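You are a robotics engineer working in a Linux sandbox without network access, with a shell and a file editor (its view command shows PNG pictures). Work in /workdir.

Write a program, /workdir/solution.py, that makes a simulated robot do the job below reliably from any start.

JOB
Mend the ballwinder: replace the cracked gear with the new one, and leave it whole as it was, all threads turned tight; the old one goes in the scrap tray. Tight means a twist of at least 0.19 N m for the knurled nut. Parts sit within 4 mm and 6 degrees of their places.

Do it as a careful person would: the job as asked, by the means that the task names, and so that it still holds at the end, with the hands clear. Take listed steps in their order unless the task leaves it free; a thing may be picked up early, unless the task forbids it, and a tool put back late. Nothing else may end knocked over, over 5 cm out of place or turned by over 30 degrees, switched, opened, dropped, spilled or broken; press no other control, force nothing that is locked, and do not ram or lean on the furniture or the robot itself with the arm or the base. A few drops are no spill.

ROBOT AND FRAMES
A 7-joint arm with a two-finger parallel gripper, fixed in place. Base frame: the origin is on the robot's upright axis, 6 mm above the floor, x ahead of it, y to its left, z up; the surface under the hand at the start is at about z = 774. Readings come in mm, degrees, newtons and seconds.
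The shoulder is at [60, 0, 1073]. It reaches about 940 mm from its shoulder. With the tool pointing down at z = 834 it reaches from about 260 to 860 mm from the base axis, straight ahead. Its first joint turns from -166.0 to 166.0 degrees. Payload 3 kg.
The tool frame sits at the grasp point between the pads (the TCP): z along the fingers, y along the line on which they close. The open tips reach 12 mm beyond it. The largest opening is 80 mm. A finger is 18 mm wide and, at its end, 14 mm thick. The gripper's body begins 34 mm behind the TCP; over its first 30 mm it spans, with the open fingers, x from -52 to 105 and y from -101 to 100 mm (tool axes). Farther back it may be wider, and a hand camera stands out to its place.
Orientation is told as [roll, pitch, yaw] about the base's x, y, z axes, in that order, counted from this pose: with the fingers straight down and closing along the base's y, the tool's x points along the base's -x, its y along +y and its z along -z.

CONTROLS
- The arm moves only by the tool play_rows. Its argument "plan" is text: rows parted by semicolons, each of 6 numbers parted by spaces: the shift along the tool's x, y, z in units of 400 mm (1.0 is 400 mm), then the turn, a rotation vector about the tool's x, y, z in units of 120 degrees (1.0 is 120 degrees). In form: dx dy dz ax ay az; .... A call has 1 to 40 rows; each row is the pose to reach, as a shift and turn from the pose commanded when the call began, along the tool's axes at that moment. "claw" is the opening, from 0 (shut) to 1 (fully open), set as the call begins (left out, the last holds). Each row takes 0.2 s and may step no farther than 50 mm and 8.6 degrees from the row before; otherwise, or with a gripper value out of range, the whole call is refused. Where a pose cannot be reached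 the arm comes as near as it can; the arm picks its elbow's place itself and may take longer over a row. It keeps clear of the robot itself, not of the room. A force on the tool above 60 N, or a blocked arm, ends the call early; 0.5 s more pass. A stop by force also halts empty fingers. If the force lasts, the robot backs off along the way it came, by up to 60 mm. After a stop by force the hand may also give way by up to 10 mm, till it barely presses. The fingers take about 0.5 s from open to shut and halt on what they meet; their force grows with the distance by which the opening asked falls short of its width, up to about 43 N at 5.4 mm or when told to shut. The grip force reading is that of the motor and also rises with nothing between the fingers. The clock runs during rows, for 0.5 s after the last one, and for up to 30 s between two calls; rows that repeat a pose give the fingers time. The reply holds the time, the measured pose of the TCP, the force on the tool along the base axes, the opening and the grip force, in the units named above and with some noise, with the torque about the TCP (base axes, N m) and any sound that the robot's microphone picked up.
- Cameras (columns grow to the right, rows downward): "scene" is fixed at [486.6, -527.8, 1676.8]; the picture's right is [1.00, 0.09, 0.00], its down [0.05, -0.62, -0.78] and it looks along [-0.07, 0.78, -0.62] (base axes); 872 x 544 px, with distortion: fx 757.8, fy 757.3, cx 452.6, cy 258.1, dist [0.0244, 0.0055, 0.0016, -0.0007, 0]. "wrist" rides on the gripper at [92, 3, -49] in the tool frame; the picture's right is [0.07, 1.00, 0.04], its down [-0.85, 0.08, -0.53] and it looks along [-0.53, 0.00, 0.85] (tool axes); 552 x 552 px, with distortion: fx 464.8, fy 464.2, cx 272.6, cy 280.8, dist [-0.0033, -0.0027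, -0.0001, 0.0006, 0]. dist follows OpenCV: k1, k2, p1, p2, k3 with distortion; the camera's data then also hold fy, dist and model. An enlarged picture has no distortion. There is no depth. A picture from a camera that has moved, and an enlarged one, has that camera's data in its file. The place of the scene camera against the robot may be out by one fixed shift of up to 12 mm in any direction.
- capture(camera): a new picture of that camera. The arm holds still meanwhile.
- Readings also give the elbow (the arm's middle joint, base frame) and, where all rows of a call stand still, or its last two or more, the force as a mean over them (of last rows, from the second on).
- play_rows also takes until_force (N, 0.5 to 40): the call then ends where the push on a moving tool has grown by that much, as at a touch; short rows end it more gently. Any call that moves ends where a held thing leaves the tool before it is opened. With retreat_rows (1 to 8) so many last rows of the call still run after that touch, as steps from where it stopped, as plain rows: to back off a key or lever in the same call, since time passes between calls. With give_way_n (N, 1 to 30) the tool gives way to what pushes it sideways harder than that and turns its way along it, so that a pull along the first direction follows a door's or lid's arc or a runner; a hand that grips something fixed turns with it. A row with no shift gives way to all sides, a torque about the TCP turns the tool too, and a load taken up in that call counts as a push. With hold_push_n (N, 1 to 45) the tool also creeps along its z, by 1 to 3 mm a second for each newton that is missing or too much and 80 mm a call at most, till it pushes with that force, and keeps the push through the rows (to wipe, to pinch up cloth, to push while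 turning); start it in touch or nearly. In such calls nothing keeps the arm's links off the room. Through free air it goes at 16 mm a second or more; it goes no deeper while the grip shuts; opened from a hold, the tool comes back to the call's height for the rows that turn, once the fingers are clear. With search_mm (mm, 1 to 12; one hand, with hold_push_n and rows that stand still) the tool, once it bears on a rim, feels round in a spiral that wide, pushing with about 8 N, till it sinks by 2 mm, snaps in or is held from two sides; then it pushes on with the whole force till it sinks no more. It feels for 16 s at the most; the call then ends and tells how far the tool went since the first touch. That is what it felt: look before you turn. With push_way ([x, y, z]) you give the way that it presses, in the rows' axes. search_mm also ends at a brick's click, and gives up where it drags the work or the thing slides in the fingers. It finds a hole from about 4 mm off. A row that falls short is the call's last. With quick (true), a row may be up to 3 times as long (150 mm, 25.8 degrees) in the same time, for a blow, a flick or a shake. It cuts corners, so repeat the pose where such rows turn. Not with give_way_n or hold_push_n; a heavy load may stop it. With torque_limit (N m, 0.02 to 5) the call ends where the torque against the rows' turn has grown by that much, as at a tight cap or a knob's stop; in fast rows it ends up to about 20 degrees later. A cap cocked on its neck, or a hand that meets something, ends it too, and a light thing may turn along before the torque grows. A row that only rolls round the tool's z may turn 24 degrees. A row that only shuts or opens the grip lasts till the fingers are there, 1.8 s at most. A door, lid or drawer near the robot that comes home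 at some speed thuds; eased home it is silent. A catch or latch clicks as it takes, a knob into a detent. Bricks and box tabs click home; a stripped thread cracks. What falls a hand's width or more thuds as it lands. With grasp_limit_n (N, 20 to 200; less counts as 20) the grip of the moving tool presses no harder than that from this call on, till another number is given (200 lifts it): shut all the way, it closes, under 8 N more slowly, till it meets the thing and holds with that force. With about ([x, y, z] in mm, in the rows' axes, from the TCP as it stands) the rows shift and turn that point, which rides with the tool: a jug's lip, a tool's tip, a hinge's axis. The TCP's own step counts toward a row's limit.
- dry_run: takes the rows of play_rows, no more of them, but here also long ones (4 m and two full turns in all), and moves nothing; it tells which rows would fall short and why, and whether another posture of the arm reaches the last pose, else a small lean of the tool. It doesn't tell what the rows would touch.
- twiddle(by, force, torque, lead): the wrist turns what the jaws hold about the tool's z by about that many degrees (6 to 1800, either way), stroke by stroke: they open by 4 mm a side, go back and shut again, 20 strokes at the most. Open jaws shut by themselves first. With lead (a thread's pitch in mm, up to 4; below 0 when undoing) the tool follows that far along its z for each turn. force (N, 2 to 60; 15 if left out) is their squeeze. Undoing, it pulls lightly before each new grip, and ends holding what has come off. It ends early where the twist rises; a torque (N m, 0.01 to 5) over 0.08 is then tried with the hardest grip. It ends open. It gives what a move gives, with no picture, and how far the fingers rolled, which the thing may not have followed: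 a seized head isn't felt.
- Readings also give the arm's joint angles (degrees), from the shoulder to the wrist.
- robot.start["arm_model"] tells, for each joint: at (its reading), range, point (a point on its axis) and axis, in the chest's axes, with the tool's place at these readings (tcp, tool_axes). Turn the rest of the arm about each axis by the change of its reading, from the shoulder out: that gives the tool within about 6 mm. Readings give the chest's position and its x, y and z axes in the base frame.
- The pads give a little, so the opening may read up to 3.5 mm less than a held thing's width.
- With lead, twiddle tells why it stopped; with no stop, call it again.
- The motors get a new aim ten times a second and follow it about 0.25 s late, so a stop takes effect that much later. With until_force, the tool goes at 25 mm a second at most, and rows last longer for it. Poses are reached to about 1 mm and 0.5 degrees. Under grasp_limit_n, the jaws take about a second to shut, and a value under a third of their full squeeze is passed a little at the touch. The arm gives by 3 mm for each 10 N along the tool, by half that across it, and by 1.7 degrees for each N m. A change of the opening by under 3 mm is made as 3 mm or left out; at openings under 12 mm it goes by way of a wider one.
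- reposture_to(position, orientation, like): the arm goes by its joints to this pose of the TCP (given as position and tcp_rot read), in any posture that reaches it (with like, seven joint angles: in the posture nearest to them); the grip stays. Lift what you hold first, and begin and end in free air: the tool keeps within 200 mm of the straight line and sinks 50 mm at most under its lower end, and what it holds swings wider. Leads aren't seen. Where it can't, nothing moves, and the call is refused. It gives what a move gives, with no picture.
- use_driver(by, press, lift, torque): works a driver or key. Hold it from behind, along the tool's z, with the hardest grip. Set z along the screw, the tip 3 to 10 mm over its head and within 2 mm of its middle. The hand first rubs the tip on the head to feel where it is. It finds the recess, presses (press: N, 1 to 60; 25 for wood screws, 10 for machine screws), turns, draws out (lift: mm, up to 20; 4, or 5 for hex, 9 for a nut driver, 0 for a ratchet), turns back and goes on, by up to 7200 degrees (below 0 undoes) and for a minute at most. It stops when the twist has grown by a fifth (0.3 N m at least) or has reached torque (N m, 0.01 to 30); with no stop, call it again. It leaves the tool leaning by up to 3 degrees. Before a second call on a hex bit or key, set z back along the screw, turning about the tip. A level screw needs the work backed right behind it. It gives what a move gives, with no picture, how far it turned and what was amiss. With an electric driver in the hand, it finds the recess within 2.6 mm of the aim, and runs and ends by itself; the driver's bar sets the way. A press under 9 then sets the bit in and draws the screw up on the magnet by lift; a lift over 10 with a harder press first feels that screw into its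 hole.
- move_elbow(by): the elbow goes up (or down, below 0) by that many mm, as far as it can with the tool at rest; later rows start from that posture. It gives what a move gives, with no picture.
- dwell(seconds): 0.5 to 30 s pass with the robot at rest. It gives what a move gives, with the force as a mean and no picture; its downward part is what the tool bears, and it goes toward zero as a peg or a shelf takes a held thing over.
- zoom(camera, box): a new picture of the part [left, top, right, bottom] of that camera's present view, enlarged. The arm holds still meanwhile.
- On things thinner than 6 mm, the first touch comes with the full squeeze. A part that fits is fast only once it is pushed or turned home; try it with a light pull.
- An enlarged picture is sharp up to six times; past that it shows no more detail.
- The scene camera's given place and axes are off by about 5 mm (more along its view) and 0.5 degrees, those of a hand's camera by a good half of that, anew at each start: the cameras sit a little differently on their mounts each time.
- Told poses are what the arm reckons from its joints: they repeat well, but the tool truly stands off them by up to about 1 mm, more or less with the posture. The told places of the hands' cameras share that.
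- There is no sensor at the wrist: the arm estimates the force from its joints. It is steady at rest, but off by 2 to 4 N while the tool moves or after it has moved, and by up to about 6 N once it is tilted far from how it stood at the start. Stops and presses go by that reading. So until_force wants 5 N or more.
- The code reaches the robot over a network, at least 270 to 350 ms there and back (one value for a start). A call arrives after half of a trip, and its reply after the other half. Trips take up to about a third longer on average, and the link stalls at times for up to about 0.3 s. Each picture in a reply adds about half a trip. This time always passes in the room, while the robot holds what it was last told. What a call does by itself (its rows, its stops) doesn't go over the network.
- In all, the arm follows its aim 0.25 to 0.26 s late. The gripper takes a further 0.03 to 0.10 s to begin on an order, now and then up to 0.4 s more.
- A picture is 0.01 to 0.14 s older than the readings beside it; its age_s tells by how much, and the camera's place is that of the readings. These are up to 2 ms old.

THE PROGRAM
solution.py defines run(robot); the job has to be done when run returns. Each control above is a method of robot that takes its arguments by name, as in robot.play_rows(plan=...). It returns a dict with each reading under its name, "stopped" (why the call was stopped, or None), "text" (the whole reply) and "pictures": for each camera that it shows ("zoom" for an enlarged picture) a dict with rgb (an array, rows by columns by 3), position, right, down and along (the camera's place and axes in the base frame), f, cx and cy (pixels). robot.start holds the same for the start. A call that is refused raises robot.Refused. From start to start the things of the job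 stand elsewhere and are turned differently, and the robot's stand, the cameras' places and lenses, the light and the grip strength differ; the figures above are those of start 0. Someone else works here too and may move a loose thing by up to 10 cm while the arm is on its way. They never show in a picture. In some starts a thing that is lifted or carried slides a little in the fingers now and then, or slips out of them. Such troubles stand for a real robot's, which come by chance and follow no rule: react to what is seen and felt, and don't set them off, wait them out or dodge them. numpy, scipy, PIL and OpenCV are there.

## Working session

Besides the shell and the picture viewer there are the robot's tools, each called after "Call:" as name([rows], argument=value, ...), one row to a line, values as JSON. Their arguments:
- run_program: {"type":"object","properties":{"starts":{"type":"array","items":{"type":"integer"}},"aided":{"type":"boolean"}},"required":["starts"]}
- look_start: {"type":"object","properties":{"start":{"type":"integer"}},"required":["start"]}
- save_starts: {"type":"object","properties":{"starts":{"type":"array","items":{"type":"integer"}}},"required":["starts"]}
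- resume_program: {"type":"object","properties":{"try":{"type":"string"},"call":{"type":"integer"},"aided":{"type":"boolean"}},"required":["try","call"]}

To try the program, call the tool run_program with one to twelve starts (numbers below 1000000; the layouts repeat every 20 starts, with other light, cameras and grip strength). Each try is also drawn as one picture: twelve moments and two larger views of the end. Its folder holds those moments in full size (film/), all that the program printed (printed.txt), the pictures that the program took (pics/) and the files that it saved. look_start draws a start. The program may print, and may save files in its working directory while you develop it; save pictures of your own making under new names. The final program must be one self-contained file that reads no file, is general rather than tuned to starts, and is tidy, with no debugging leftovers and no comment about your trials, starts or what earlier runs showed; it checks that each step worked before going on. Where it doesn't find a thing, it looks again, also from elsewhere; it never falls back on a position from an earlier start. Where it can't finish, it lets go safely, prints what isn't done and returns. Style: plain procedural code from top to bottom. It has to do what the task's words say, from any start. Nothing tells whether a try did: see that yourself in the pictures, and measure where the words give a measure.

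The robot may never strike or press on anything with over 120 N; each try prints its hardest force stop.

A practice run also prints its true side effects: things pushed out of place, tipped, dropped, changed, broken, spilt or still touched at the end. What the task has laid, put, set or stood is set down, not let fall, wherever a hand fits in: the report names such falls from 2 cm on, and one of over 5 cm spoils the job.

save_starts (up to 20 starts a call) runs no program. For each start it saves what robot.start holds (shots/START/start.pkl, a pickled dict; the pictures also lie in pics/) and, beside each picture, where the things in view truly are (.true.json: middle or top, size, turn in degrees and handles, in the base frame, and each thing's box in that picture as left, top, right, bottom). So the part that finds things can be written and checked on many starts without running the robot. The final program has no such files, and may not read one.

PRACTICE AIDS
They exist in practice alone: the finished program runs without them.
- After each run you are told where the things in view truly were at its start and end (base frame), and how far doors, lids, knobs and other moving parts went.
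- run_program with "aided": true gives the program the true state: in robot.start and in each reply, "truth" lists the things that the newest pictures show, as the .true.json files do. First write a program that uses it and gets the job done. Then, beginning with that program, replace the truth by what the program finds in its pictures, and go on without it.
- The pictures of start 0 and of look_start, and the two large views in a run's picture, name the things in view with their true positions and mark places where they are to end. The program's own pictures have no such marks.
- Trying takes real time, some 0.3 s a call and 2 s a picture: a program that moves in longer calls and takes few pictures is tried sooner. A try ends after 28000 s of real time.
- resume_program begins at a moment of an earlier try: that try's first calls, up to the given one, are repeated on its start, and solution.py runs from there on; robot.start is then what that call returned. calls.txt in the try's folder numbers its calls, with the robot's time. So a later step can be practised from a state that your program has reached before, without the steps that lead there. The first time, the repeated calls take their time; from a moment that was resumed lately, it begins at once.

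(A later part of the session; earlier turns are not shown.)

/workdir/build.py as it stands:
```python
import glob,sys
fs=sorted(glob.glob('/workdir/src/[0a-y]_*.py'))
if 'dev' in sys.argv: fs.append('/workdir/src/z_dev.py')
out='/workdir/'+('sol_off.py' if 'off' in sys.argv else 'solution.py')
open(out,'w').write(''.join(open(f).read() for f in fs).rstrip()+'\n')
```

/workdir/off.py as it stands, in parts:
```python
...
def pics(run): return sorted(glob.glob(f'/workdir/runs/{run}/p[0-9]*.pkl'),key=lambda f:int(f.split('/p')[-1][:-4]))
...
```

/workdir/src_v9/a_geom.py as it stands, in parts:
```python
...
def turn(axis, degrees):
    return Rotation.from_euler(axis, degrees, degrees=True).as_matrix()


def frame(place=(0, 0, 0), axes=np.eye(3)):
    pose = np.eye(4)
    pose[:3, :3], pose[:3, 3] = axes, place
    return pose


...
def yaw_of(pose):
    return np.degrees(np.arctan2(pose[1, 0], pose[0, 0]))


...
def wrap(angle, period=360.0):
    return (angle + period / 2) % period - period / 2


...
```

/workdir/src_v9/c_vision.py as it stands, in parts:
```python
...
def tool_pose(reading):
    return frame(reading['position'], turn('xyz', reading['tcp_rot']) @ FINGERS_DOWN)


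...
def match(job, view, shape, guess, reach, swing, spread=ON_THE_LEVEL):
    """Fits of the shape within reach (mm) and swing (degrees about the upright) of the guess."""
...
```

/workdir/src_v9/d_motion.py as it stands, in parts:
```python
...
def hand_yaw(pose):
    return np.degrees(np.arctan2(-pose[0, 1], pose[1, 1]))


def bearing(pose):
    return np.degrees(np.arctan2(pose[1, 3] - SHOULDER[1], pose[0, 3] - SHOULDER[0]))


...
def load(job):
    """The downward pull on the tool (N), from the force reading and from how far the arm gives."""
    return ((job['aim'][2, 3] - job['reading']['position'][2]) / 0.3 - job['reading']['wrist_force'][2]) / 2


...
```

Call:
run_program(starts=[210,211,212,213,214,215,216,217], aided=true)

```text
start 210: the program ran to its end; ended at 864 s after 357 calls; force stops 0; side effects: none; picture: runs/054_start210/film.png
truly, at the start (base frame, mm): ballwinder base middle [580.0, 473.0, 853.0], turned -23.0 degrees; large gear middle [523.0, 498.0, 855.0], turned -23.0 degrees; new gear middle [671.0, 281.0, 823.0], turned -86.0 degrees; gear cover middle [569.0, 478.0, 859.0], turned -23.0 degrees; winding spool middle [614.0, 458.0, 896.0], turned -23.0 degrees; crank middle [502.0, 507.0, 891.0], turned 157.0 degrees; knurled nut middle [523.0, 497.0, 892.0], turned -23.0 degrees; scrap top [477.0, 629.0, 816.0], turned -1.0 degrees; small orange t-shirt middle [148.0, 651.0, 820.0], its own corners (two of the hem, then the upper outer ends) [[208.0, 599.0, 790.0], [151.0, 643.0, 790.0], [182.0, 756.0, 790.0], [134.0, 558.0, 790.0]], the middle of its top edge [104.0, 726.0, 794.0], 20% lying open; scrap tray middle [477.0, 629.0, 822.0], turned -1.0 degrees
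truly, at the end (base frame, mm): ballwinder base middle [586.0, 474.0, 853.0], turned -22.0 degrees; large gear middle [529.0, 497.0, 855.0], turned -24.0 degrees; gear cover middle [576.0, 479.0, 859.0], turned -22.0 degrees; winding spool middle [622.0, 459.0, 896.0], turned -16.0 degrees; crank middle [508.0, 506.0, 891.0], turned 156.0 degrees; knurled nut middle [529.0, 497.0, 892.0], turned 142.0 degrees; cracked gear middle [478.0, 630.0, 827.0], turned -2.0 degrees; scrap top [477.0, 630.0, 816.0], turned -1.0 degrees; purple project board middle [609.0, 447.0, 800.0], turned -42.0 degrees; scrap tray middle [477.0, 630.0, 822.0], turned -1.0 degrees; ballwinder leaflet middle [739.0, 749.0, 921.0], turned -44.0 degrees; iron heat dial middle [434.0, 853.0, 868.0], turned to 0.0 degrees (shut 0.0, open 270.0)
truly, parts that move: iron heat dial turns from 0 (shut) to 270 (open) degrees: 0 at the start, 0 to 0 on the way, 0 at the end; starch bottle trigger turns from 0 (shut) to 20 (open) degrees: -0 at the start, -0 to -0 on the way, -0 at the end; bobbin winder start key slides from 0 (shut) to 2 (open) mm: -0 at the start, -0 to -0 on the way, -0 at the end
scale 1.032 true 1.033 err [ 0.1 -0.6 -0.9] yaw -0.3 mount [-2.  -2.   6.6 -0.2 -0.1 -0.3] board [ 0. -2.] 0.4 [590. 227.] [586.0, 220.0, 23.0]
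call 162 Trouble: the fingers did not close on the new gear.
The ballwinder is mended and the cracked gear is in the scrap tray.

start 211: the program ran to its end; ended at 1023 s after 459 calls; force stops 0; side effects: none; picture: runs/054_start211/film.png
truly, at the start (base frame, mm): 
truly, at the end (base frame, mm): ballwinder base middle [577.0, -144.0, 845.0], turned -66.0 degrees; large gear middle [552.0, -88.0, 847.0], turned -65.0 degrees; gear cover middle [573.0, -133.0, 851.0], turned -66.0 degrees; winding spool middle [593.0, -178.0, 887.0], turned -59.0 degrees; crank middle [542.0, -68.0, 882.0], turned 114.0 degrees; knurled nut middle [552.0, -88.0, 883.0], turned -13.0 degrees; cracked gear middle [627.0, 59.0, 819.0], turned -82.0 degrees; scrap top [627.0, 53.0, 808.0], turned -99.0 degrees; purple project board middle [577.0, -184.0, 792.0], turned -89.0 degrees; scrap tray middle [627.0, 53.0, 814.0], turned -99.0 degrees; ballwinder leaflet middle [883.0, -104.0, 913.0], turned -91.0 degrees; iron heat dial middle [747.0, 188.0, 860.0], turned to 0.0 degrees (shut 0.0, open 270.0); iron middle [732.0, 188.0, 856.0], turned -1.0 degrees
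truly, parts that move: iron heat dial turns from 0 (shut) to 270 (open) degrees: 0 at the start, 0 to 0 on the way, 0 at the end; starch bottle trigger turns from 0 (shut) to 20 (open) degrees: -0 at the start, -0 to -0 on the way, -0 at the end
scale 1.020 true 1.022 err [ 0.4 -0.1  0.3] yaw 0.5 mount [ 0.5 -1.5 -1.5 -0.2 -0.3  0.4] board [-0. -1.] 0.4 [580. 231.] [580.0, 228.0, 23.0]
The ballwinder is mended and the cracked gear is in the scrap tray.

start 212: the program ran to its end; ended at 917 s after 406 calls; force stops 0; side effects: none; picture: runs/054_start212/film.png
truly, at the start (base frame, mm): ballwinder base middle [240.0, 583.0, 838.0], turned 1.0 degrees; large gear middle [178.0, 583.0, 840.0], turned 1.0 degrees; new gear middle [413.0, 539.0, 807.0], turned -138.0 degrees; gear cover middle [228.0, 583.0, 844.0], turned 1.0 degrees; winding spool middle [278.0, 584.0, 880.0], turned 1.0 degrees; crank middle [155.0, 582.0, 876.0], turned -179.0 degrees; knurled nut middle [178.0, 583.0, 876.0], turned 1.0 degrees; scrap top [24.0, 637.0, 801.0], turned -2.0 degrees; small orange t-shirt middle [-206.0, 396.0, 804.0], its own corners (two of the hem, then the upper outer ends) [[-127.0, 403.0, 773.0], [-199.0, 392.0, 773.0], [-259.0, 492.0, 773.0], [-148.0, 321.0, 773.0]], the middle of its top edge [-290.0, 415.0, 777.0], 20% lying open; scrap tray middle [24.0, 637.0, 807.0], turned -2.0 degrees; iron heat dial middle [-156.0, 742.0, 851.0], turned to 0.0 degrees (shut 0.0, open 270.0); purple project board middle [263.0, 594.0, 784.0], turned 2.0 degrees; iron middle [-155.0, 727.0, 848.0], turned 92.0 degrees
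truly, at the end (base frame, mm): ballwinder base middle [239.0, 585.0, 838.0], turned 1.0 degrees; large gear middle [177.0, 584.0, 840.0], turned 0.0 degrees; gear cover middle [227.0, 585.0, 844.0], turned 1.0 degrees; winding spool middle [277.0, 586.0, 880.0], turned 1.0 degrees; crank middle [155.0, 583.0, 876.0], turned 179.0 degrees; knurled nut middle [177.0, 583.0, 876.0], turned 76.0 degrees; cracked gear middle [24.0, 640.0, 811.0], turned 16.0 degrees; scrap top [24.0, 641.0, 801.0], turned -2.0 degrees; purple project board middle [263.0, 597.0, 784.0], turned 2.0 degrees; scrap tray middle [24.0, 641.0, 807.0], turned -2.0 degrees; starch bottle trigger middle [348.0, 880.0, 952.0], turned to -0.0 degrees (shut 0.0, open 20.0); ballwinder leaflet middle [128.0, 893.0, 905.0], turned 2.0 degrees; starch bottle middle [372.0, 899.0, 884.0], turned 38.0 degrees
truly, parts that move: iron heat dial turns from 0 (shut) to 270 (open) degrees: 0 at the start, 0 to 0 on the way, 0 at the end; starch bottle trigger turns from 0 (shut) to 20 (open) degrees: -0 at the start, -0 to -0 on the way, -0 at the end; bobbin winder start key slides from 0 (shut) to 2 (open) mm: -0 at the start, -0 to -0 on the way, -0 at the end
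scale 1.032 true 1.033 err [0.9 0.6 0.6] yaw -0.4 mount [ 2.8 -0.3 -3.1 -0.4  0.  -0. ] board [1. 0.] 0.4 [621. 230.] [617.0, 228.0, 24.0]
The ballwinder is mended and the cracked gear is in the scrap tray.

start 213: the program ran to its end; ended at 911 s after 370 calls; force stops 0; side effects: none; picture: runs/054_start213/film.png
truly, at the start (base frame, mm): ballwinder base middle [251.0, 713.0, 841.0], turned 24.0 degrees; large gear middle [195.0, 688.0, 843.0], turned 24.0 degrees; new gear middle [457.0, 657.0, 810.0], turned 55.0 degrees; gear cover middle [240.0, 708.0, 846.0], turned 24.0 degrees; winding spool middle [284.0, 728.0, 882.0], turned 24.0 degrees; crank middle [174.0, 678.0, 878.0], turned -156.0 degrees; knurled nut middle [195.0, 688.0, 879.0], turned 24.0 degrees; scrap top [56.0, 781.0, 803.0], turned 103.0 degrees; small orange t-shirt middle [-221.0, 571.0, 808.0], its own corners (two of the hem, then the upper outer ends) [[-142.0, 572.0, 778.0], [-215.0, 567.0, 778.0], [-266.0, 672.0, 778.0], [-170.0, 492.0, 778.0]], the middle of its top edge [-304.0, 597.0, 782.0], 20% lying open
truly, at the end (base frame, mm): ballwinder base middle [251.0, 713.0, 841.0], turned 24.0 degrees; large gear middle [196.0, 688.0, 843.0], turned 23.0 degrees; gear cover middle [241.0, 708.0, 846.0], turned 24.0 degrees; winding spool middle [285.0, 729.0, 882.0], turned 24.0 degrees; crank middle [175.0, 679.0, 878.0], turned -158.0 degrees; knurled nut middle [196.0, 688.0, 878.0], turned 127.0 degrees; cracked gear middle [57.0, 782.0, 814.0], turned 14.0 degrees; scrap top [57.0, 782.0, 803.0], turned 103.0 degrees; purple project board middle [283.0, 729.0, 788.0], turned -3.0 degrees; scrap tray middle [57.0, 782.0, 809.0], turned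 103.0 degrees; ballwinder leaflet middle [154.0, 1038.0, 909.0], turned -3.0 degrees; starch bottle middle [429.0, 1008.0, 889.0], turned 2.0 degrees
truly, parts that move: starch bottle trigger turns from 0 (shut) to 20 (open) degrees: -0 at the start, -0 to -0 on the way, -0 at the end; iron heat dial turns from 0 (shut) to 270 (open) degrees: 0 at the start, 0 to 0 on the way, 0 at the end; presser foot lever turns from 0 (shut) to 50 (open) degrees: 48 at the start, 48 to 48 on the way, 48 at the end
scale 1.017 true 1.017 err [-1.1 -0.3 -1. ] yaw 0.3 mount [ 1.6  2.3  0.8  0.1 -0.   0.3] board [-1.  0.] 0.3 [595. 227.] [592.0, 224.0, 23.0]
The ballwinder is mended and the cracked gear is in the scrap tray.

start 214: the program ran to its end; ended at 1040 s after 482 calls; force stops 0; side effects: none; picture: runs/054_start214/film.png
truly, at the start (base frame, mm): ballwinder base middle [535.0, 310.0, 854.0], turned -49.0 degrees; large gear middle [496.0, 355.0, 855.0], turned -49.0 degrees; new gear middle [645.0, 143.0, 824.0], turned 35.0 degrees; gear cover middle [528.0, 319.0, 859.0], turned -49.0 degrees; winding spool middle [559.0, 283.0, 894.0], turned -49.0 degrees; crank middle [481.0, 371.0, 890.0], turned 131.0 degrees; knurled nut middle [496.0, 355.0, 890.0], turned -49.0 degrees; scrap top [452.0, 525.0, 818.0], turned 78.0 degrees; purple project board middle [579.0, 321.0, 801.0], turned -44.0 degrees; scrap tray middle [452.0, 525.0, 824.0], turned 78.0 degrees
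truly, at the end (base frame, mm): ballwinder base middle [535.0, 314.0, 854.0], turned -46.0 degrees; large gear middle [494.0, 356.0, 855.0], turned -47.0 degrees; gear cover middle [527.0, 323.0, 859.0], turned -46.0 degrees; winding spool middle [560.0, 289.0, 894.0], turned -47.0 degrees; crank middle [479.0, 373.0, 890.0], turned 131.0 degrees; knurled nut middle [494.0, 357.0, 890.0], turned 16.0 degrees; cracked gear middle [460.0, 532.0, 828.0], turned -12.0 degrees; scrap top [459.0, 532.0, 818.0], turned 78.0 degrees; purple project board middle [584.0, 327.0, 801.0], turned -45.0 degrees; scrap tray middle [459.0, 532.0, 824.0], turned 78.0 degrees; ballwinder leaflet middle [710.0, 638.0, 921.0], turned -47.0 degrees
truly, parts that move: iron heat dial turns from 0 (shut) to 270 (open) degrees: 0 at the start, 0 to 0 on the way, 0 at the end; starch bottle trigger turns from 0 (shut) to 20 (open) degrees: -0 at the start, -0 to -0 on the way, -0 at the end; bobbin winder start key slides from 0 (shut) to 2 (open) mm: -0 at the start, -0 to -0 on the way, -0 at the end
scale 0.989 true 0.989 err [-1.1 -0.  -0.1] yaw 0.2 mount [ 1.   1.7  3.9 -0.1 -0.1  0.2] board [-3.  0.] -1.0 [578. 221.] [579.0, 221.0, 25.0]
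The ballwinder is mended and the cracked gear is in the scrap tray.

start 215: the program ran to its end; ended at 1027 s after 440 calls; force stops 0; side effects: none; picture: runs/054_start215/film.png
truly, at the start (base frame, mm): ballwinder base middle [265.0, 619.0, 848.0], turned -4.0 degrees; large gear middle [203.0, 623.0, 850.0], turned -4.0 degrees; new gear middle [459.0, 507.0, 817.0], turned 55.0 degrees; gear cover middle [253.0, 620.0, 854.0], turned -4.0 degrees; winding spool middle [303.0, 617.0, 891.0], turned -4.0 degrees; crank middle [179.0, 625.0, 887.0], turned 176.0 degrees; knurled nut middle [203.0, 623.0, 887.0], turned -4.0 degrees; scrap top [73.0, 624.0, 810.0], turned 66.0 degrees
truly, at the end (base frame, mm): ballwinder base middle [265.0, 621.0, 848.0], turned -4.0 degrees; large gear middle [203.0, 626.0, 850.0], turned -6.0 degrees; gear cover middle [253.0, 623.0, 854.0], turned -4.0 degrees; winding spool middle [304.0, 618.0, 891.0], turned -12.0 degrees; crank middle [180.0, 628.0, 887.0], turned 174.0 degrees; knurled nut middle [203.0, 626.0, 887.0], turned 97.0 degrees; cracked gear middle [75.0, 625.0, 821.0], turned 67.0 degrees; scrap top [74.0, 626.0, 810.0], turned 66.0 degrees; scrap tray middle [74.0, 626.0, 817.0], turned 66.0 degrees; purple project board middle [301.0, 578.0, 794.0], turned 0.0 degrees; ballwinder leaflet middle [162.0, 873.0, 914.0], turned -1.0 degrees; starch bottle trigger middle [434.0, 869.0, 962.0], turned to -0.0 degrees (shut 0.0, open 20.0); tape measure middle [486.0, 777.0, 816.0], turned -37.0 degrees; starch bottle middle [454.0, 892.0, 894.0], turned 49.0 degrees; iron middle [-130.0, 722.0, 857.0], turned 89.0 degrees
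truly, parts that move: starch bottle trigger turns from 0 (shut) to 20 (open) degrees: -0 at the start, -0 to -0 on the way, -0 at the end; iron heat dial turns from 0 (shut) to 270 (open) degrees: 0 at the start, 0 to 0 on the way, 0 at the end; bobbin winder start key slides from 0 (shut) to 2 (open) mm: -0 at the start, -0 to -0 on the way, -0 at the end; bobbin winder spindle turns from 0 (shut) to 360 (open) degrees: -0 at the start, -0 to -0 on the way, -0 at the end
scale 1.040 true 1.044 err [-1.   0.7  1.3] yaw 0.5 mount [ 2.1 -2.5 -7.3 -0.1  0.2 -0. ] board [-0.  0.] 0.0 [585. 220.] [586.0, 220.0, 24.0]
The ballwinder is mended and the cracked gear is in the scrap tray.

start 216: the program ran to its end; ended at 1001 s after 418 calls; force stops 0; side effects: none; picture: runs/054_start216/film.png
truly, at the start (base frame, mm): ballwinder base middle [252.0, 637.0, 843.0], turned -5.0 degrees; large gear middle [190.0, 643.0, 845.0], turned -5.0 degrees; new gear middle [405.0, 606.0, 812.0], turned 37.0 degrees; gear cover middle [239.0, 638.0, 849.0], turned -5.0 degrees; winding spool middle [289.0, 634.0, 885.0], turned -5.0 degrees; crank middle [168.0, 645.0, 880.0], turned 175.0 degrees; knurled nut middle [190.0, 643.0, 881.0], turned -5.0 degrees; scrap top [-5.0, 703.0, 805.0], turned -172.0 degrees; purple project board middle [241.0, 654.0, 790.0], turned 0.0 degrees
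truly, at the end (base frame, mm): ballwinder base middle [252.0, 638.0, 843.0], turned -4.0 degrees; large gear middle [191.0, 643.0, 845.0], turned -4.0 degrees; gear cover middle [240.0, 640.0, 849.0], turned -4.0 degrees; winding spool middle [290.0, 636.0, 885.0], turned 1.0 degrees; crank middle [169.0, 644.0, 880.0], turned 176.0 degrees; knurled nut middle [191.0, 643.0, 881.0], turned 149.0 degrees; cracked gear middle [-4.0, 708.0, 816.0], turned 8.0 degrees; scrap top [-4.0, 707.0, 805.0], turned -172.0 degrees; purple project board middle [242.0, 657.0, 790.0], turned 0.0 degrees; scrap tray middle [-4.0, 707.0, 811.0], turned -172.0 degrees; ballwinder leaflet middle [129.0, 979.0, 911.0], turned -2.0 degrees; starch bottle trigger middle [382.0, 1013.0, 958.0], turned to -0.0 degrees (shut 0.0, open 20.0)
truly, parts that move: starch bottle trigger turns from 0 (shut) to 20 (open) degrees: -0 at the start, -0 to -0 on the way, -0 at the end; iron heat dial turns from 0 (shut) to 270 (open) degrees: 0 at the start, 0 to 0 on the way, 0 at the end; bobbin winder start key slides from 0 (shut) to 2 (open) mm: -0 at the start, -0 to -0 on the way, -0 at the end; presser foot lever turns from 0 (shut) to 50 (open) degrees: 48 at the start, 48 to 48 on the way, 48 at the end
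scale 1.021 true 1.022 err [ 0.5  0.4 -0.1] yaw 0.1 mount [ 0.2 -1.4 -7.   0.3  0.  -0. ] board [-1. -2.] 0.0 [575. 220.] [579.0, 220.0, 24.0]
call 240 Trouble: the fingers did not close on the nut.
The ballwinder is mended and the cracked gear is in the scrap tray.

start 217: the program ran to its end; ended at 1149 s after 507 calls; force stops 0; side effects: none; picture: runs/054_start217/film.png
truly, at the start (base frame, mm): ballwinder base middle [566.0, -26.0, 835.0], turned -88.0 degrees; large gear middle [564.0, 34.0, 836.0], turned -88.0 degrees; new gear middle [566.0, -228.0, 805.0], turned 3.0 degrees; gear cover middle [566.0, -14.0, 840.0], turned -88.0 degrees; winding spool middle [567.0, -62.0, 875.0], turned -88.0 degrees; crank middle [564.0, 57.0, 871.0], turned 92.0 degrees; knurled nut middle [564.0, 34.0, 872.0], turned -88.0 degrees; scrap top [643.0, 178.0, 799.0], turned 28.0 degrees; purple project board middle [603.0, -57.0, 783.0], turned -88.0 degrees; scrap tray middle [643.0, 178.0, 805.0], turned 28.0 degrees
truly, at the end (base frame, mm): ballwinder base middle [571.0, -23.0, 835.0], turned -85.0 degrees; large gear middle [566.0, 36.0, 836.0], turned -85.0 degrees; gear cover middle [571.0, -12.0, 840.0], turned -85.0 degrees; winding spool middle [575.0, -60.0, 875.0], turned -77.0 degrees; crank middle [564.0, 58.0, 871.0], turned 95.0 degrees; knurled nut middle [566.0, 36.0, 872.0], turned -114.0 degrees; cracked gear middle [660.0, 180.0, 809.0], turned -63.0 degrees; scrap top [660.0, 180.0, 799.0], turned 27.0 degrees; purple project board middle [616.0, -54.0, 783.0], turned -90.0 degrees; scrap tray middle [660.0, 180.0, 805.0], turned 27.0 degrees; ballwinder leaflet middle [910.0, 60.0, 904.0], turned -87.0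 degrees; starch bottle trigger middle [922.0, -180.0, 951.0], turned to -0.0 degrees (shut 0.0, open 20.0); iron middle [742.0, 342.0, 847.0], turned 3.0 degrees
truly, parts that move: iron heat dial turns from 0 (shut) to 270 (open) degrees: 0 at the start, 0 to 0 on the way, 0 at the end; starch bottle trigger turns from 0 (shut) to 20 (open) degrees: -0 at the start, -0 to -0 on the way, -0 at the end; bobbin winder start key slides from 0 (shut) to 2 (open) mm: -0 at the start, -0 to -0 on the way, -0 at the end
scale 0.994 true 0.994 err [0.3 0.9 0.2] yaw -0.4 mount [ 3.   0.7  1.6 -0.2  0.1  0.2] board [-0.  1.] -0.0 [607. 215.] [604.0, 213.0, 24.0]
The ballwinder is mended and the cracked gear is in the scrap tray.
```

```bash
cd /workdir && cat > ty4.py <<'E'
from off import *
import re
for run in sys.argv[1:]:
    last=None; out=[]
    for f in pics(run):
        d=pickle.load(open(f,'rb')); job=d['job']; T={t['name']:t for t in d['truth'] or []}
        if 'winding spool' not in T or 'ground' not in job: continue
        y=T['winding spool']['yaw']
        if job['held']=='spool': tag='H'; me=yaw_of(tool_pose(job['reading'])@job['grip']); tag+='(g%.0f)'%wrap(me-hand_yaw(tool_pose(job['reading'])))
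        elif 'spool' in job['fitted']: tag='F'; me=yaw_of(job['where']['winder'])
        else: tag='P'; me=yaw_of(job['where']['spool'])
        e=round(wrap(y-me))
        if last is None or tag!=last[0] or abs(e-last[1])>1: out.append(f"{f.split('/p')[-1][:-4]}{tag}:{e}"); last=(tag,e)
    print(run,*out)
    R=[]
    for l in open(f'/workdir/runs/{run}/log.txt'):
        m=re.match(r"(\d+) rows (\d+) (\{.*?\}) t (\S+) (\[.*?\]) (\[.*?\]) F (\[.*?\]) Tz (\S+) w (\S+) (.*)",l)
        if m: R.append([eval(x) for x in m.groups()])
    A=[]
    for p,r,q in zip(R,R[1:],R[2:]):
        if r[2].get('torque_limit')==0.25 and r[2].get('grasp_limit_n')==200 and not any('stop' in x for x in r[9]):
            M=turn('z',-bearing(frame(r[4]))); A.append(np.r_[M@(np.array(r[4])-p[4]),M@(np.array(r[6])-q[6])]); pos=r[4]
    print('   n',len(A),'radius %.0f'%np.hypot(pos[0]-60,pos[1]),'shift,force',np.mean(A,0).round(1))
E
python3 ty4.py $(ls runs | grep 054_)
```

```text
054_start210 023F:0 047H(g140):0 054P:0 217H(g-90):1 225F:1 249F:6
   n 18 radius 682 shift,force [ 0.9  0.3 -0.4 -0.7  0.8 15.2]
054_start211 032F:1 057P:2 216H(g-80):1 224F:1 246F:7
   n 13 radius 499 shift,force [ -1.   -0.9  -0.3 -11.   -2.5  21.8]
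054_start212 023F:0 047H(g130):1 054P:1 199H(g-90):0 207F:0
   n 17 radius 594 shift,force [ -0.9  -0.3  -0.2 -10.5  -0.6  18.6]
054_start213 029F:0 053H(g150):0 060P:1 063P:-1 214H(g-80):0 222F:-1
   n 16 radius 701 shift,force [ 0.1 -0.6 -0.5 -7.   0.2 14.6]
054_start214 023F:0 047H(g120):0 054P:0 196H(g-90):0 204F:0
   n 12 radius 560 shift,force [ -1.2  -0.4  -0.2 -11.7  -0.5  19.9]
054_start215 027F:0 047H(g130):0 054P:0 205H(g-90):-1 213F:-1 229F:1 232F:-14 235F:5 244F:-8
   n 17 radius 642 shift,force [-0.6 -0.2 -0.3 -8.6 -0.2 17.4]
054_start216 023F:0 047H(g130):0 054P:0 057P:2 205H(g-80):1 213F:2 235F:5
   n 18 radius 656 shift,force [-0.1 -0.1 -0.4 -7.3  0.5 17.8]
054_start217 023F:0 047H(g120):1 054P:1 206H(g-90):0 214F:0 268F:15 275F:8 456F:10 503F:8
   n 20 radius 507 shift,force [ -1.2  -0.3  -0.2 -11.2  -0.6  21.3]
```

```bash
cd /workdir && wc -l src/*.py && cat src/f_handle.py
```

```text
  157 src/a_geom.py
  134 src/b_parts.py
  227 src/c_vision.py
  285 src/d_motion.py
  311 src/e_look.py
  267 src/f_handle.py
   83 src/g_run.py
  110 src/z_dev.py
 1574 total


# ---------------------------------------------------------------- the nut

MOST_TURNS = 12
SNUG, TIGHT = 0.12, 0.19  # N m
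LIGHT_PUSH, FIRM_PUSH = 1.7, 9.0  # mm by which the arm is made to give; the firm push keeps the winder from sliding


def rolls(pose, degrees, twist=23.9):
    count = int(np.ceil(abs(degrees) / twist))
    return [pose] + [spun(pose, degrees * (step + 1) / count) for step in range(count)]


def pressed_turn(pose, push, degrees):
    pressed = raised(pose, -push)
    return way(pose, pressed, 3) + rolls(pressed, degrees, 10)


def unscrew(job):
    """Loosens the gripped nut, turns it off in strokes, pulling lightly, and ends holding it."""
    start, loosened, stroke = job['aim'], 50, 165
    play(job, pressed_turn(start, FIRM_PUSH, loosened) + [spun(start, loosened)])
    for _ in range(MOST_TURNS * 360 // stroke):
        start = raised(start, stroke / 360 * THREAD_LEAD)
        end = spun(start, stroke)
        play(job, [job['aim']] * 3 + rolls(raised(spun(start, loosened), 1), stroke - loosened)
             + [raised(end, 2)] * 2, claw=0.0)
        if job['reading']['gripper_width'] < 0.7 * PARTS['nut']['width']:
            raise Mishap('the fingers lost the nut')
        if load(job) < 3 and comes_free(job, 6, force=5, stride=0.8):
            return
        play(job, way(job['aim'], end) + [end] + rolls(end, -stroke), claw=opening(job, 'nut') / 80)
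        trim(job)
        loosened = 0
    raise Mishap('the nut does not come off')


def nut_swing(job):
    """The hand's first yaw for a stroke on the nut and the stroke's length, keeping it clear of the spool."""
    seat = seat_of(job, 'nut')
    first = yaw_of(seat) + 48
    return first, float(np.clip(wrist_turn(hand(seat[:3, 3], first)) + 155, 35, 94))


def start_nut(job):
    """Gives the nut its first stroke and tries it with a light pull."""
    first, swing = nut_swing(job)
    rest, stroke = job['aim'], wrap(first - swing - hand_yaw(job['aim']))
    play(job, pressed_turn(rest, LIGHT_PUSH, stroke) + [spun(rest, stroke)] * 2, torque_limit=0.25)
    if comes_free(job, 6, force=5, stride=0.6):
        raise Mishap('the nut has not caught the thread')


def turns_along(job):
    """Whether the winder is seen to have turned with the nut."""
    views, winder, nut = [shrunk(look(job), 0.4)], job['where']['winder'], seat_of(job, 'nut')
    guesses = [spun(nut, -angle) @ np.linalg.inv(nut) @ winder for angle in range(0, 75, 3)]
    quality, pose = best_of(fit(job, views, shape_of(job, 'winder'), guess, ON_THE_LEVEL) for guess in guesses)
    if quality > FAIR_FIT and wrap(yaw_of(winder) - yaw_of(pose)) > 7:
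        job['where']['winder'] = pose
        return True
    return False


def screw_on(job):
    """Runs the nut down, lightly at first and pressing firmly near its seat, then tightens it in small steps. The
    torque reading drifts as the arm moves, so the twist is taken as what it drops by when the fingers let go. The
    nut counts as tight when several such twists together exceed what is asked by more than their error, or when the
    winder turns along in spite of the push, which takes more still."""
    first, swing = nut_swing(job)
    start = hand((on_pin(job, 'nut') @ np.linalg.inv(usual_grip(job, 'nut')))[:3, 3], first)
    travel(job, start, claw=opening(job, 'nut') / 80)
    if lower(job, start, 10, 0) > 3:
        raise Mishap('the fingers were held up over the nut')
    twists, surplus, turned, used = [0.0], 0.0, 0.0, 0.0
    while turned < MOST_TURNS * 360 and sum(twist > SNUG for twist in twists[-16:]) < 12:
        snug, sunk = max(twists[-3:]) > SNUG, turned / 360 * THREAD_LEAD
        back = used if not snug else min(used, 45) if used > swing - 5 else 0
        used -= back
        rest = spun(raised(start, -sunk), -used)
        play(job, rolls(spun(rest, -back), back))
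        push, squeeze = (FIRM_PUSH, 200) if snug or job['fitted']['nut'] - sunk < 3.5 else (LIGHT_PUSH, 20)
        stroke, limit = (5, 0.8) if snug else (swing, 0.25)
        stopped = play(job, [rest] * 4 + pressed_turn(rest, push, -stroke),
                       claw=0.0, grasp_limit_n=squeeze, torque_limit=limit)
        loaded = job['reading']
        set_jaws(job, opening(job, 'nut'))
        if loaded['gripper_width'] < 0.7 * PARTS['nut']['width']:
            raise Mishap('the fingers lost the nut')
        twists.append(limit if stopped else loaded['ft_torque'][2] - job['reading']['ft_torque'][2])
        surplus = max(0.0, surplus + min(twists[-1] - TIGHT, 0.15))
        if surplus > 0.24 or (snug and turns_along(job)):
            return
        stroke = wrap(hand_yaw(rest) - hand_yaw(job['aim']))
        turned, used = turned + stroke, used + stroke
    raise Mishap('the nut does not come tight')


# ---------------------------------------------------------------- taking and placing

ASIDES = [(0, 0)] + [(1.4, angle) for angle in range(0, 360, 60)] + [(2.5, angle) for angle in range(30, 360, 60)]


def grasp(job, name, goal, width):
    job['astray'] = name
    if lower(job, goal, 10, 0) > 3:
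        raise Mishap(f'the fingers were held up over the {name}')
    if abs(set_jaws(job, 0) - width) > 3:
        raise Mishap(f'the fingers did not close on the {name}')


def lift(job, name, grip):
    job['held'], job['grip'] = name, grip
    job['fitted'].pop(name, None)
    rise = 15 if stands(job, job['where'][name]) else PARTS[name]['pin'] * job['scale'] + 5
    if not comes_free(job, rise, force=8, stride=3):
        job['held'] = None
        raise Mishap(f'the {name} is stuck')


def take(job, name):
    """Takes an upright part in the grip that fits it to the winder."""
    fitted = name in job['fitted']

    def part_pose():
        return on_pin(job, name) if fitted else job['where'][name]

    def hand_pose():
        pose = hand_on(job, name, part_pose(), usual_grip(job, name))
        return spun(pose, -90 - wrist_turn(pose)) if fitted and name == 'nut' else pose

    view = approach(job, 'winder' if fitted else name, hand_pose, claw=1.0)
    goal, part = hand_pose(), part_pose()
    if fitted and name == 'crank':
        part = pose_on_pin(job, view, name)[2]
        job['crank turn'] = wrap(yaw_of(part) - yaw_of(job['where']['winder']))
        goal = spun(goal, job['crank turn'])
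    job['where'][name] = part
    set_jaws(job, opening(job, name))
    grasp(job, name, goal, PARTS[name]['width'] * job['scale'])
    if fitted and name == 'nut':
        unscrew(job)
    lift(job, name, np.linalg.inv(goal) @ part)


def pick_up(job, name):
    """Takes a part that has fallen over or is hard to get at."""
    _, goal, width = best_in_reach(job, pinches(job, name))
    travel(job, goal, claw=(width + 10) / 80)
    grasp(job, name, goal, width)
    lift(job, name, np.linalg.inv(goal) @ job['where'][name])


def let_go(job):
    """Opens a little and then, lest the part cling to a pad, as far as there is room."""
    name, job['held'] = job['held'], None
    job['where'][name] = tool_pose(job['reading']) @ job['grip']
    bodies, gap = obstacles(job, name), set_jaws(job, job['reading']['gripper_width'] + 12)
    while gap < 80 and clearances(bodies, hand_points(raised(job['aim'], 4), gap + 16)).min() > 3:
        gap += 10
    set_jaws(job, gap)
    back_off(job)
    locate(job, name)


def height_over(job, goal, doubt):
    """How far the held part is over the goal. If by more than the doubt, it may only have slid in the fingers."""
    if doubt < (job['aim'] @ job['grip'] - goal)[2, 3] < doubt + 8:
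        look(job)
    return (job['aim'] @ job['grip'] - goal)[2, 3]


def set_downs(job, name):
    """Ways to set the held part down as nearly upright as the grip allows, each as its cost and the hand's pose. A part
    that will fall over again needs room for the hand to come at it from the other side."""
    bodies, attitude, choices = obstacles(job, name), righted(job, name, job['grip']), []
    for price, place in free_places(job, name):
        if any(cost < price for cost, _ in choices):
            break
        for angle in {'cover': [0], 'crank': range(30, 240, 15)}.get(name, range(0, 360, 15)):
            tool = spun(place, angle) @ attitude @ np.linalg.inv(job['grip'])
            again = nudged(tool, np.r_[5 * UP, 85 * unit(np.cross(UP, tool[:3, 2]))])
            cost = awkwardness(job, bodies, raised(tool, 1), job['reading']['gripper_width'] + 12)
            if cost < BLOCKED:
                cost += min(400, awkwardness(job, bodies[1:], again, 60)) if tilt_of(attitude) > 40 else 0
                choices.append((price + cost, tool))
    return choices


def park(job, name):
    if not job['held']:
        (take if is_handy(job, name) else pick_up)(job, name)
    _, goal = best_in_reach(job, set_downs(job, name))
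    place = goal @ job['grip']
    travel(job, goal, hover=False)
    look(job)
    lower(job, place @ np.linalg.inv(job['grip']), 10, 12)
    if abs(height_over(job, place, 6)) > 8:
        raise Mishap(f'the {name} did not meet the table where it should')
    let_go(job)


def scrap(job, name):
    def floor():
        return level(job['where']['tray'][:3, 3] + 3 * UP, yaw_of(job['where']['tray']))

    take(job, name)
    approach(job, 'tray', lambda: hand_on(job, name, floor(), job['grip']))
    lower(job, hand_on(job, name, floor(), job['grip']), 22, 12)
    if abs(height_over(job, floor(), 6)) > 7:
        raise Mishap('the old gear did not meet the floor of the tray')
    let_go(job)


def slip_on(job, name, seat):
    """Lowers the held part over its pin. Where it is held up, it is twisted under a light push and, if that is no
    help, lifted and tried a little aside."""
    facts, home = PARTS[name], STARTED if name in ('nut', 'spool') else SEATED
    for radius, angle in ASIDES:
        goal = frame(radius * turn('z', angle)[:, 0]) @ seat @ np.linalg.inv(job['grip'])
        for twist in (0, *facts['twists']):
            if twist:
                pressed = raised(job['aim'], -2)
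                play(job, way(pressed, raised(spun(goal, twist), pressed[2, 3] - goal[2, 3]), twist=2))
            lower(job, spun(goal, twist), facts['pin'] + 6, 10)
            height = height_over(job, seat, home)
            if height < -6:
                raise Mishap(f'the {name} met nothing at its seat')
            if height < home:
                return
        feel(job, raised(goal, job['aim'][2, 3] - goal[2, 3] + 3), stride=0.6)
    raise Mishap(f'the {name} does not go onto its seat')


def mount(job, name):
    def hand_pose(yaw=0.0):
        pose = hand_on(job, name, spun(seat_of(job, name), yaw), job['grip'])
        return spun(pose, nut_swing(job)[0] - hand_yaw(pose)) if name == 'nut' else pose

    take(job, name)
    view = approach(job, 'winder', hand_pose)
    yaw = job['crank turn'] if name == 'crank' else 0.0
    if name == 'new gear':
        view = behind(job, view, CASE, job['where']['winder'])
        wave = sum(tooth_wave(job, view, on_winder(job, (x, 0, 15.1)), radius, teeth)
                   for x, radius, teeth in ((CRANK_X, 33, 28), (SPOOL_X, 13.7, 12)))
        yaw = -np.degrees(np.angle(wave)) / 20
    goal = hand_pose(yaw)
    slip_on(job, name, goal @ job['grip'])
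    if name == 'nut':
        start_nut(job)
    elif name != 'new gear':
        play(job, way(job['aim'], spun(job['aim'], wrap(hand_yaw(goal) - yaw - hand_yaw(job['aim']))), twist=4))
    let_go(job)


def fasten(job, name):
    if job['tight'] or job['fitted'].get(name, np.inf) > STARTED:
        job['tight'] = False
        mount(job, name)
    if job['fitted'].get(name, np.inf) > STARTED:
        raise Mishap('the nut is not on its thread')
    job['astray'] = name
    screw_on(job)
    job['tight'] = True
    back_off(job)
```

```bash
cd /workdir && cat src/g_run.py
```

```text
# ---------------------------------------------------------------- the job

def is_parked(job, name):
    on_table = name not in job['fitted'] and job['where'][name][2, 3] < job['board'][2, 3] - BOARD_HEIGHT / 2
    return on_table and is_handy(job, name)


def is_scrapped(job, name):
    if name in job['fitted'] or distance(job['where'][name], job['where']['tray']) > 40:
        return False
    approach(job, 'tray', lambda: hand(job['where']['tray'][:3, 3], hand_yaw(job['aim'])))
    return distance(job['where'][name], job['where']['tray']) < 20


def is_seated(job, name):
    return job['fitted'].get(name) == 0 and (name != 'nut' or job['tight'])


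ATTEMPTS = 12
STEPS = ([(park, is_parked, name) for name in ('spool', 'nut', 'crank', 'cover')] + [(scrap, is_scrapped, 'old gear')]
         + [(mount, is_seated, name) for name in ('new gear', 'cover', 'spool', 'crank')]
         + [(fasten, is_seated, 'nut')])


def carry_out(job, action, is_done, name):
    """Repeats a step until it is seen to be done. Tells whether it is. A part that has fallen over, or that is still
    in the fingers after a mishap, is first stood on the table."""
    in_the_work = False
    for _ in range(ATTEMPTS):
        try:
            if in_the_work:
                if not job['held']:
                    set_jaws(job, max(opening(job, name), job['reading']['gripper_width'] + 6))
                back_off(job)
            if job['astray'] and not job['held']:
                locate(job, name)
            if not job['held'] and is_done(job, name):
                return True
            (action if not job['held'] and is_handy(job, name) else park)(job, name)
            in_the_work = False
        except Mishap as mishap:
            print(f'Trouble: {mishap}.')
            job['failed'].append(job['aim'])
            in_the_work = True
    return False


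def withdraw(job):
    """Sets down whatever is still held, and takes the hand clear."""
    if job['held']:
        carry_out(job, park, is_parked, job['held'])
    try:
        if job['held']:
            feel(job, raised(job['aim'], -300))
            job['held'] = None
        set_jaws(job, job['reading']['gripper_width'] + 10)
        back_off(job)
        travel(job, raised(job['aim'], 80))
    except Mishap as mishap:
        print(f'Trouble: {mishap}.')


def run(robot):
    job = {'robot': robot, 'reading': robot.start, 'aim': tool_pose(robot.start),
           'mount': np.eye(4),  # how the wrist camera sits off its told pose
           'scale': 1.0,
           'where': {},  # the poses of the winder, the tray and the loose parts
           'fitted': dict.fromkeys(('old gear', 'cover', 'spool', 'crank', 'nut'), 0.0),  # heights over their seats
           'astray': None,  # the part that was last handled, until it is seen at rest
           'failed': [],  # the hand's poses at mishaps
           'held': None, 'tight': False}
    steps = list(STEPS)
    clear_mast(job)
    if any(survey(job) for _ in range(3)):
        while steps and carry_out(job, *steps[0]):
            steps.pop(0)
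    withdraw(job)
    if steps:
        print('Not done:', ', '.join(f'{action.__name__} the {name}' for action, _, name in steps) + '.')
    else:
        print('The ballwinder is mended and the cracked gear is in the scrap tray.')
```

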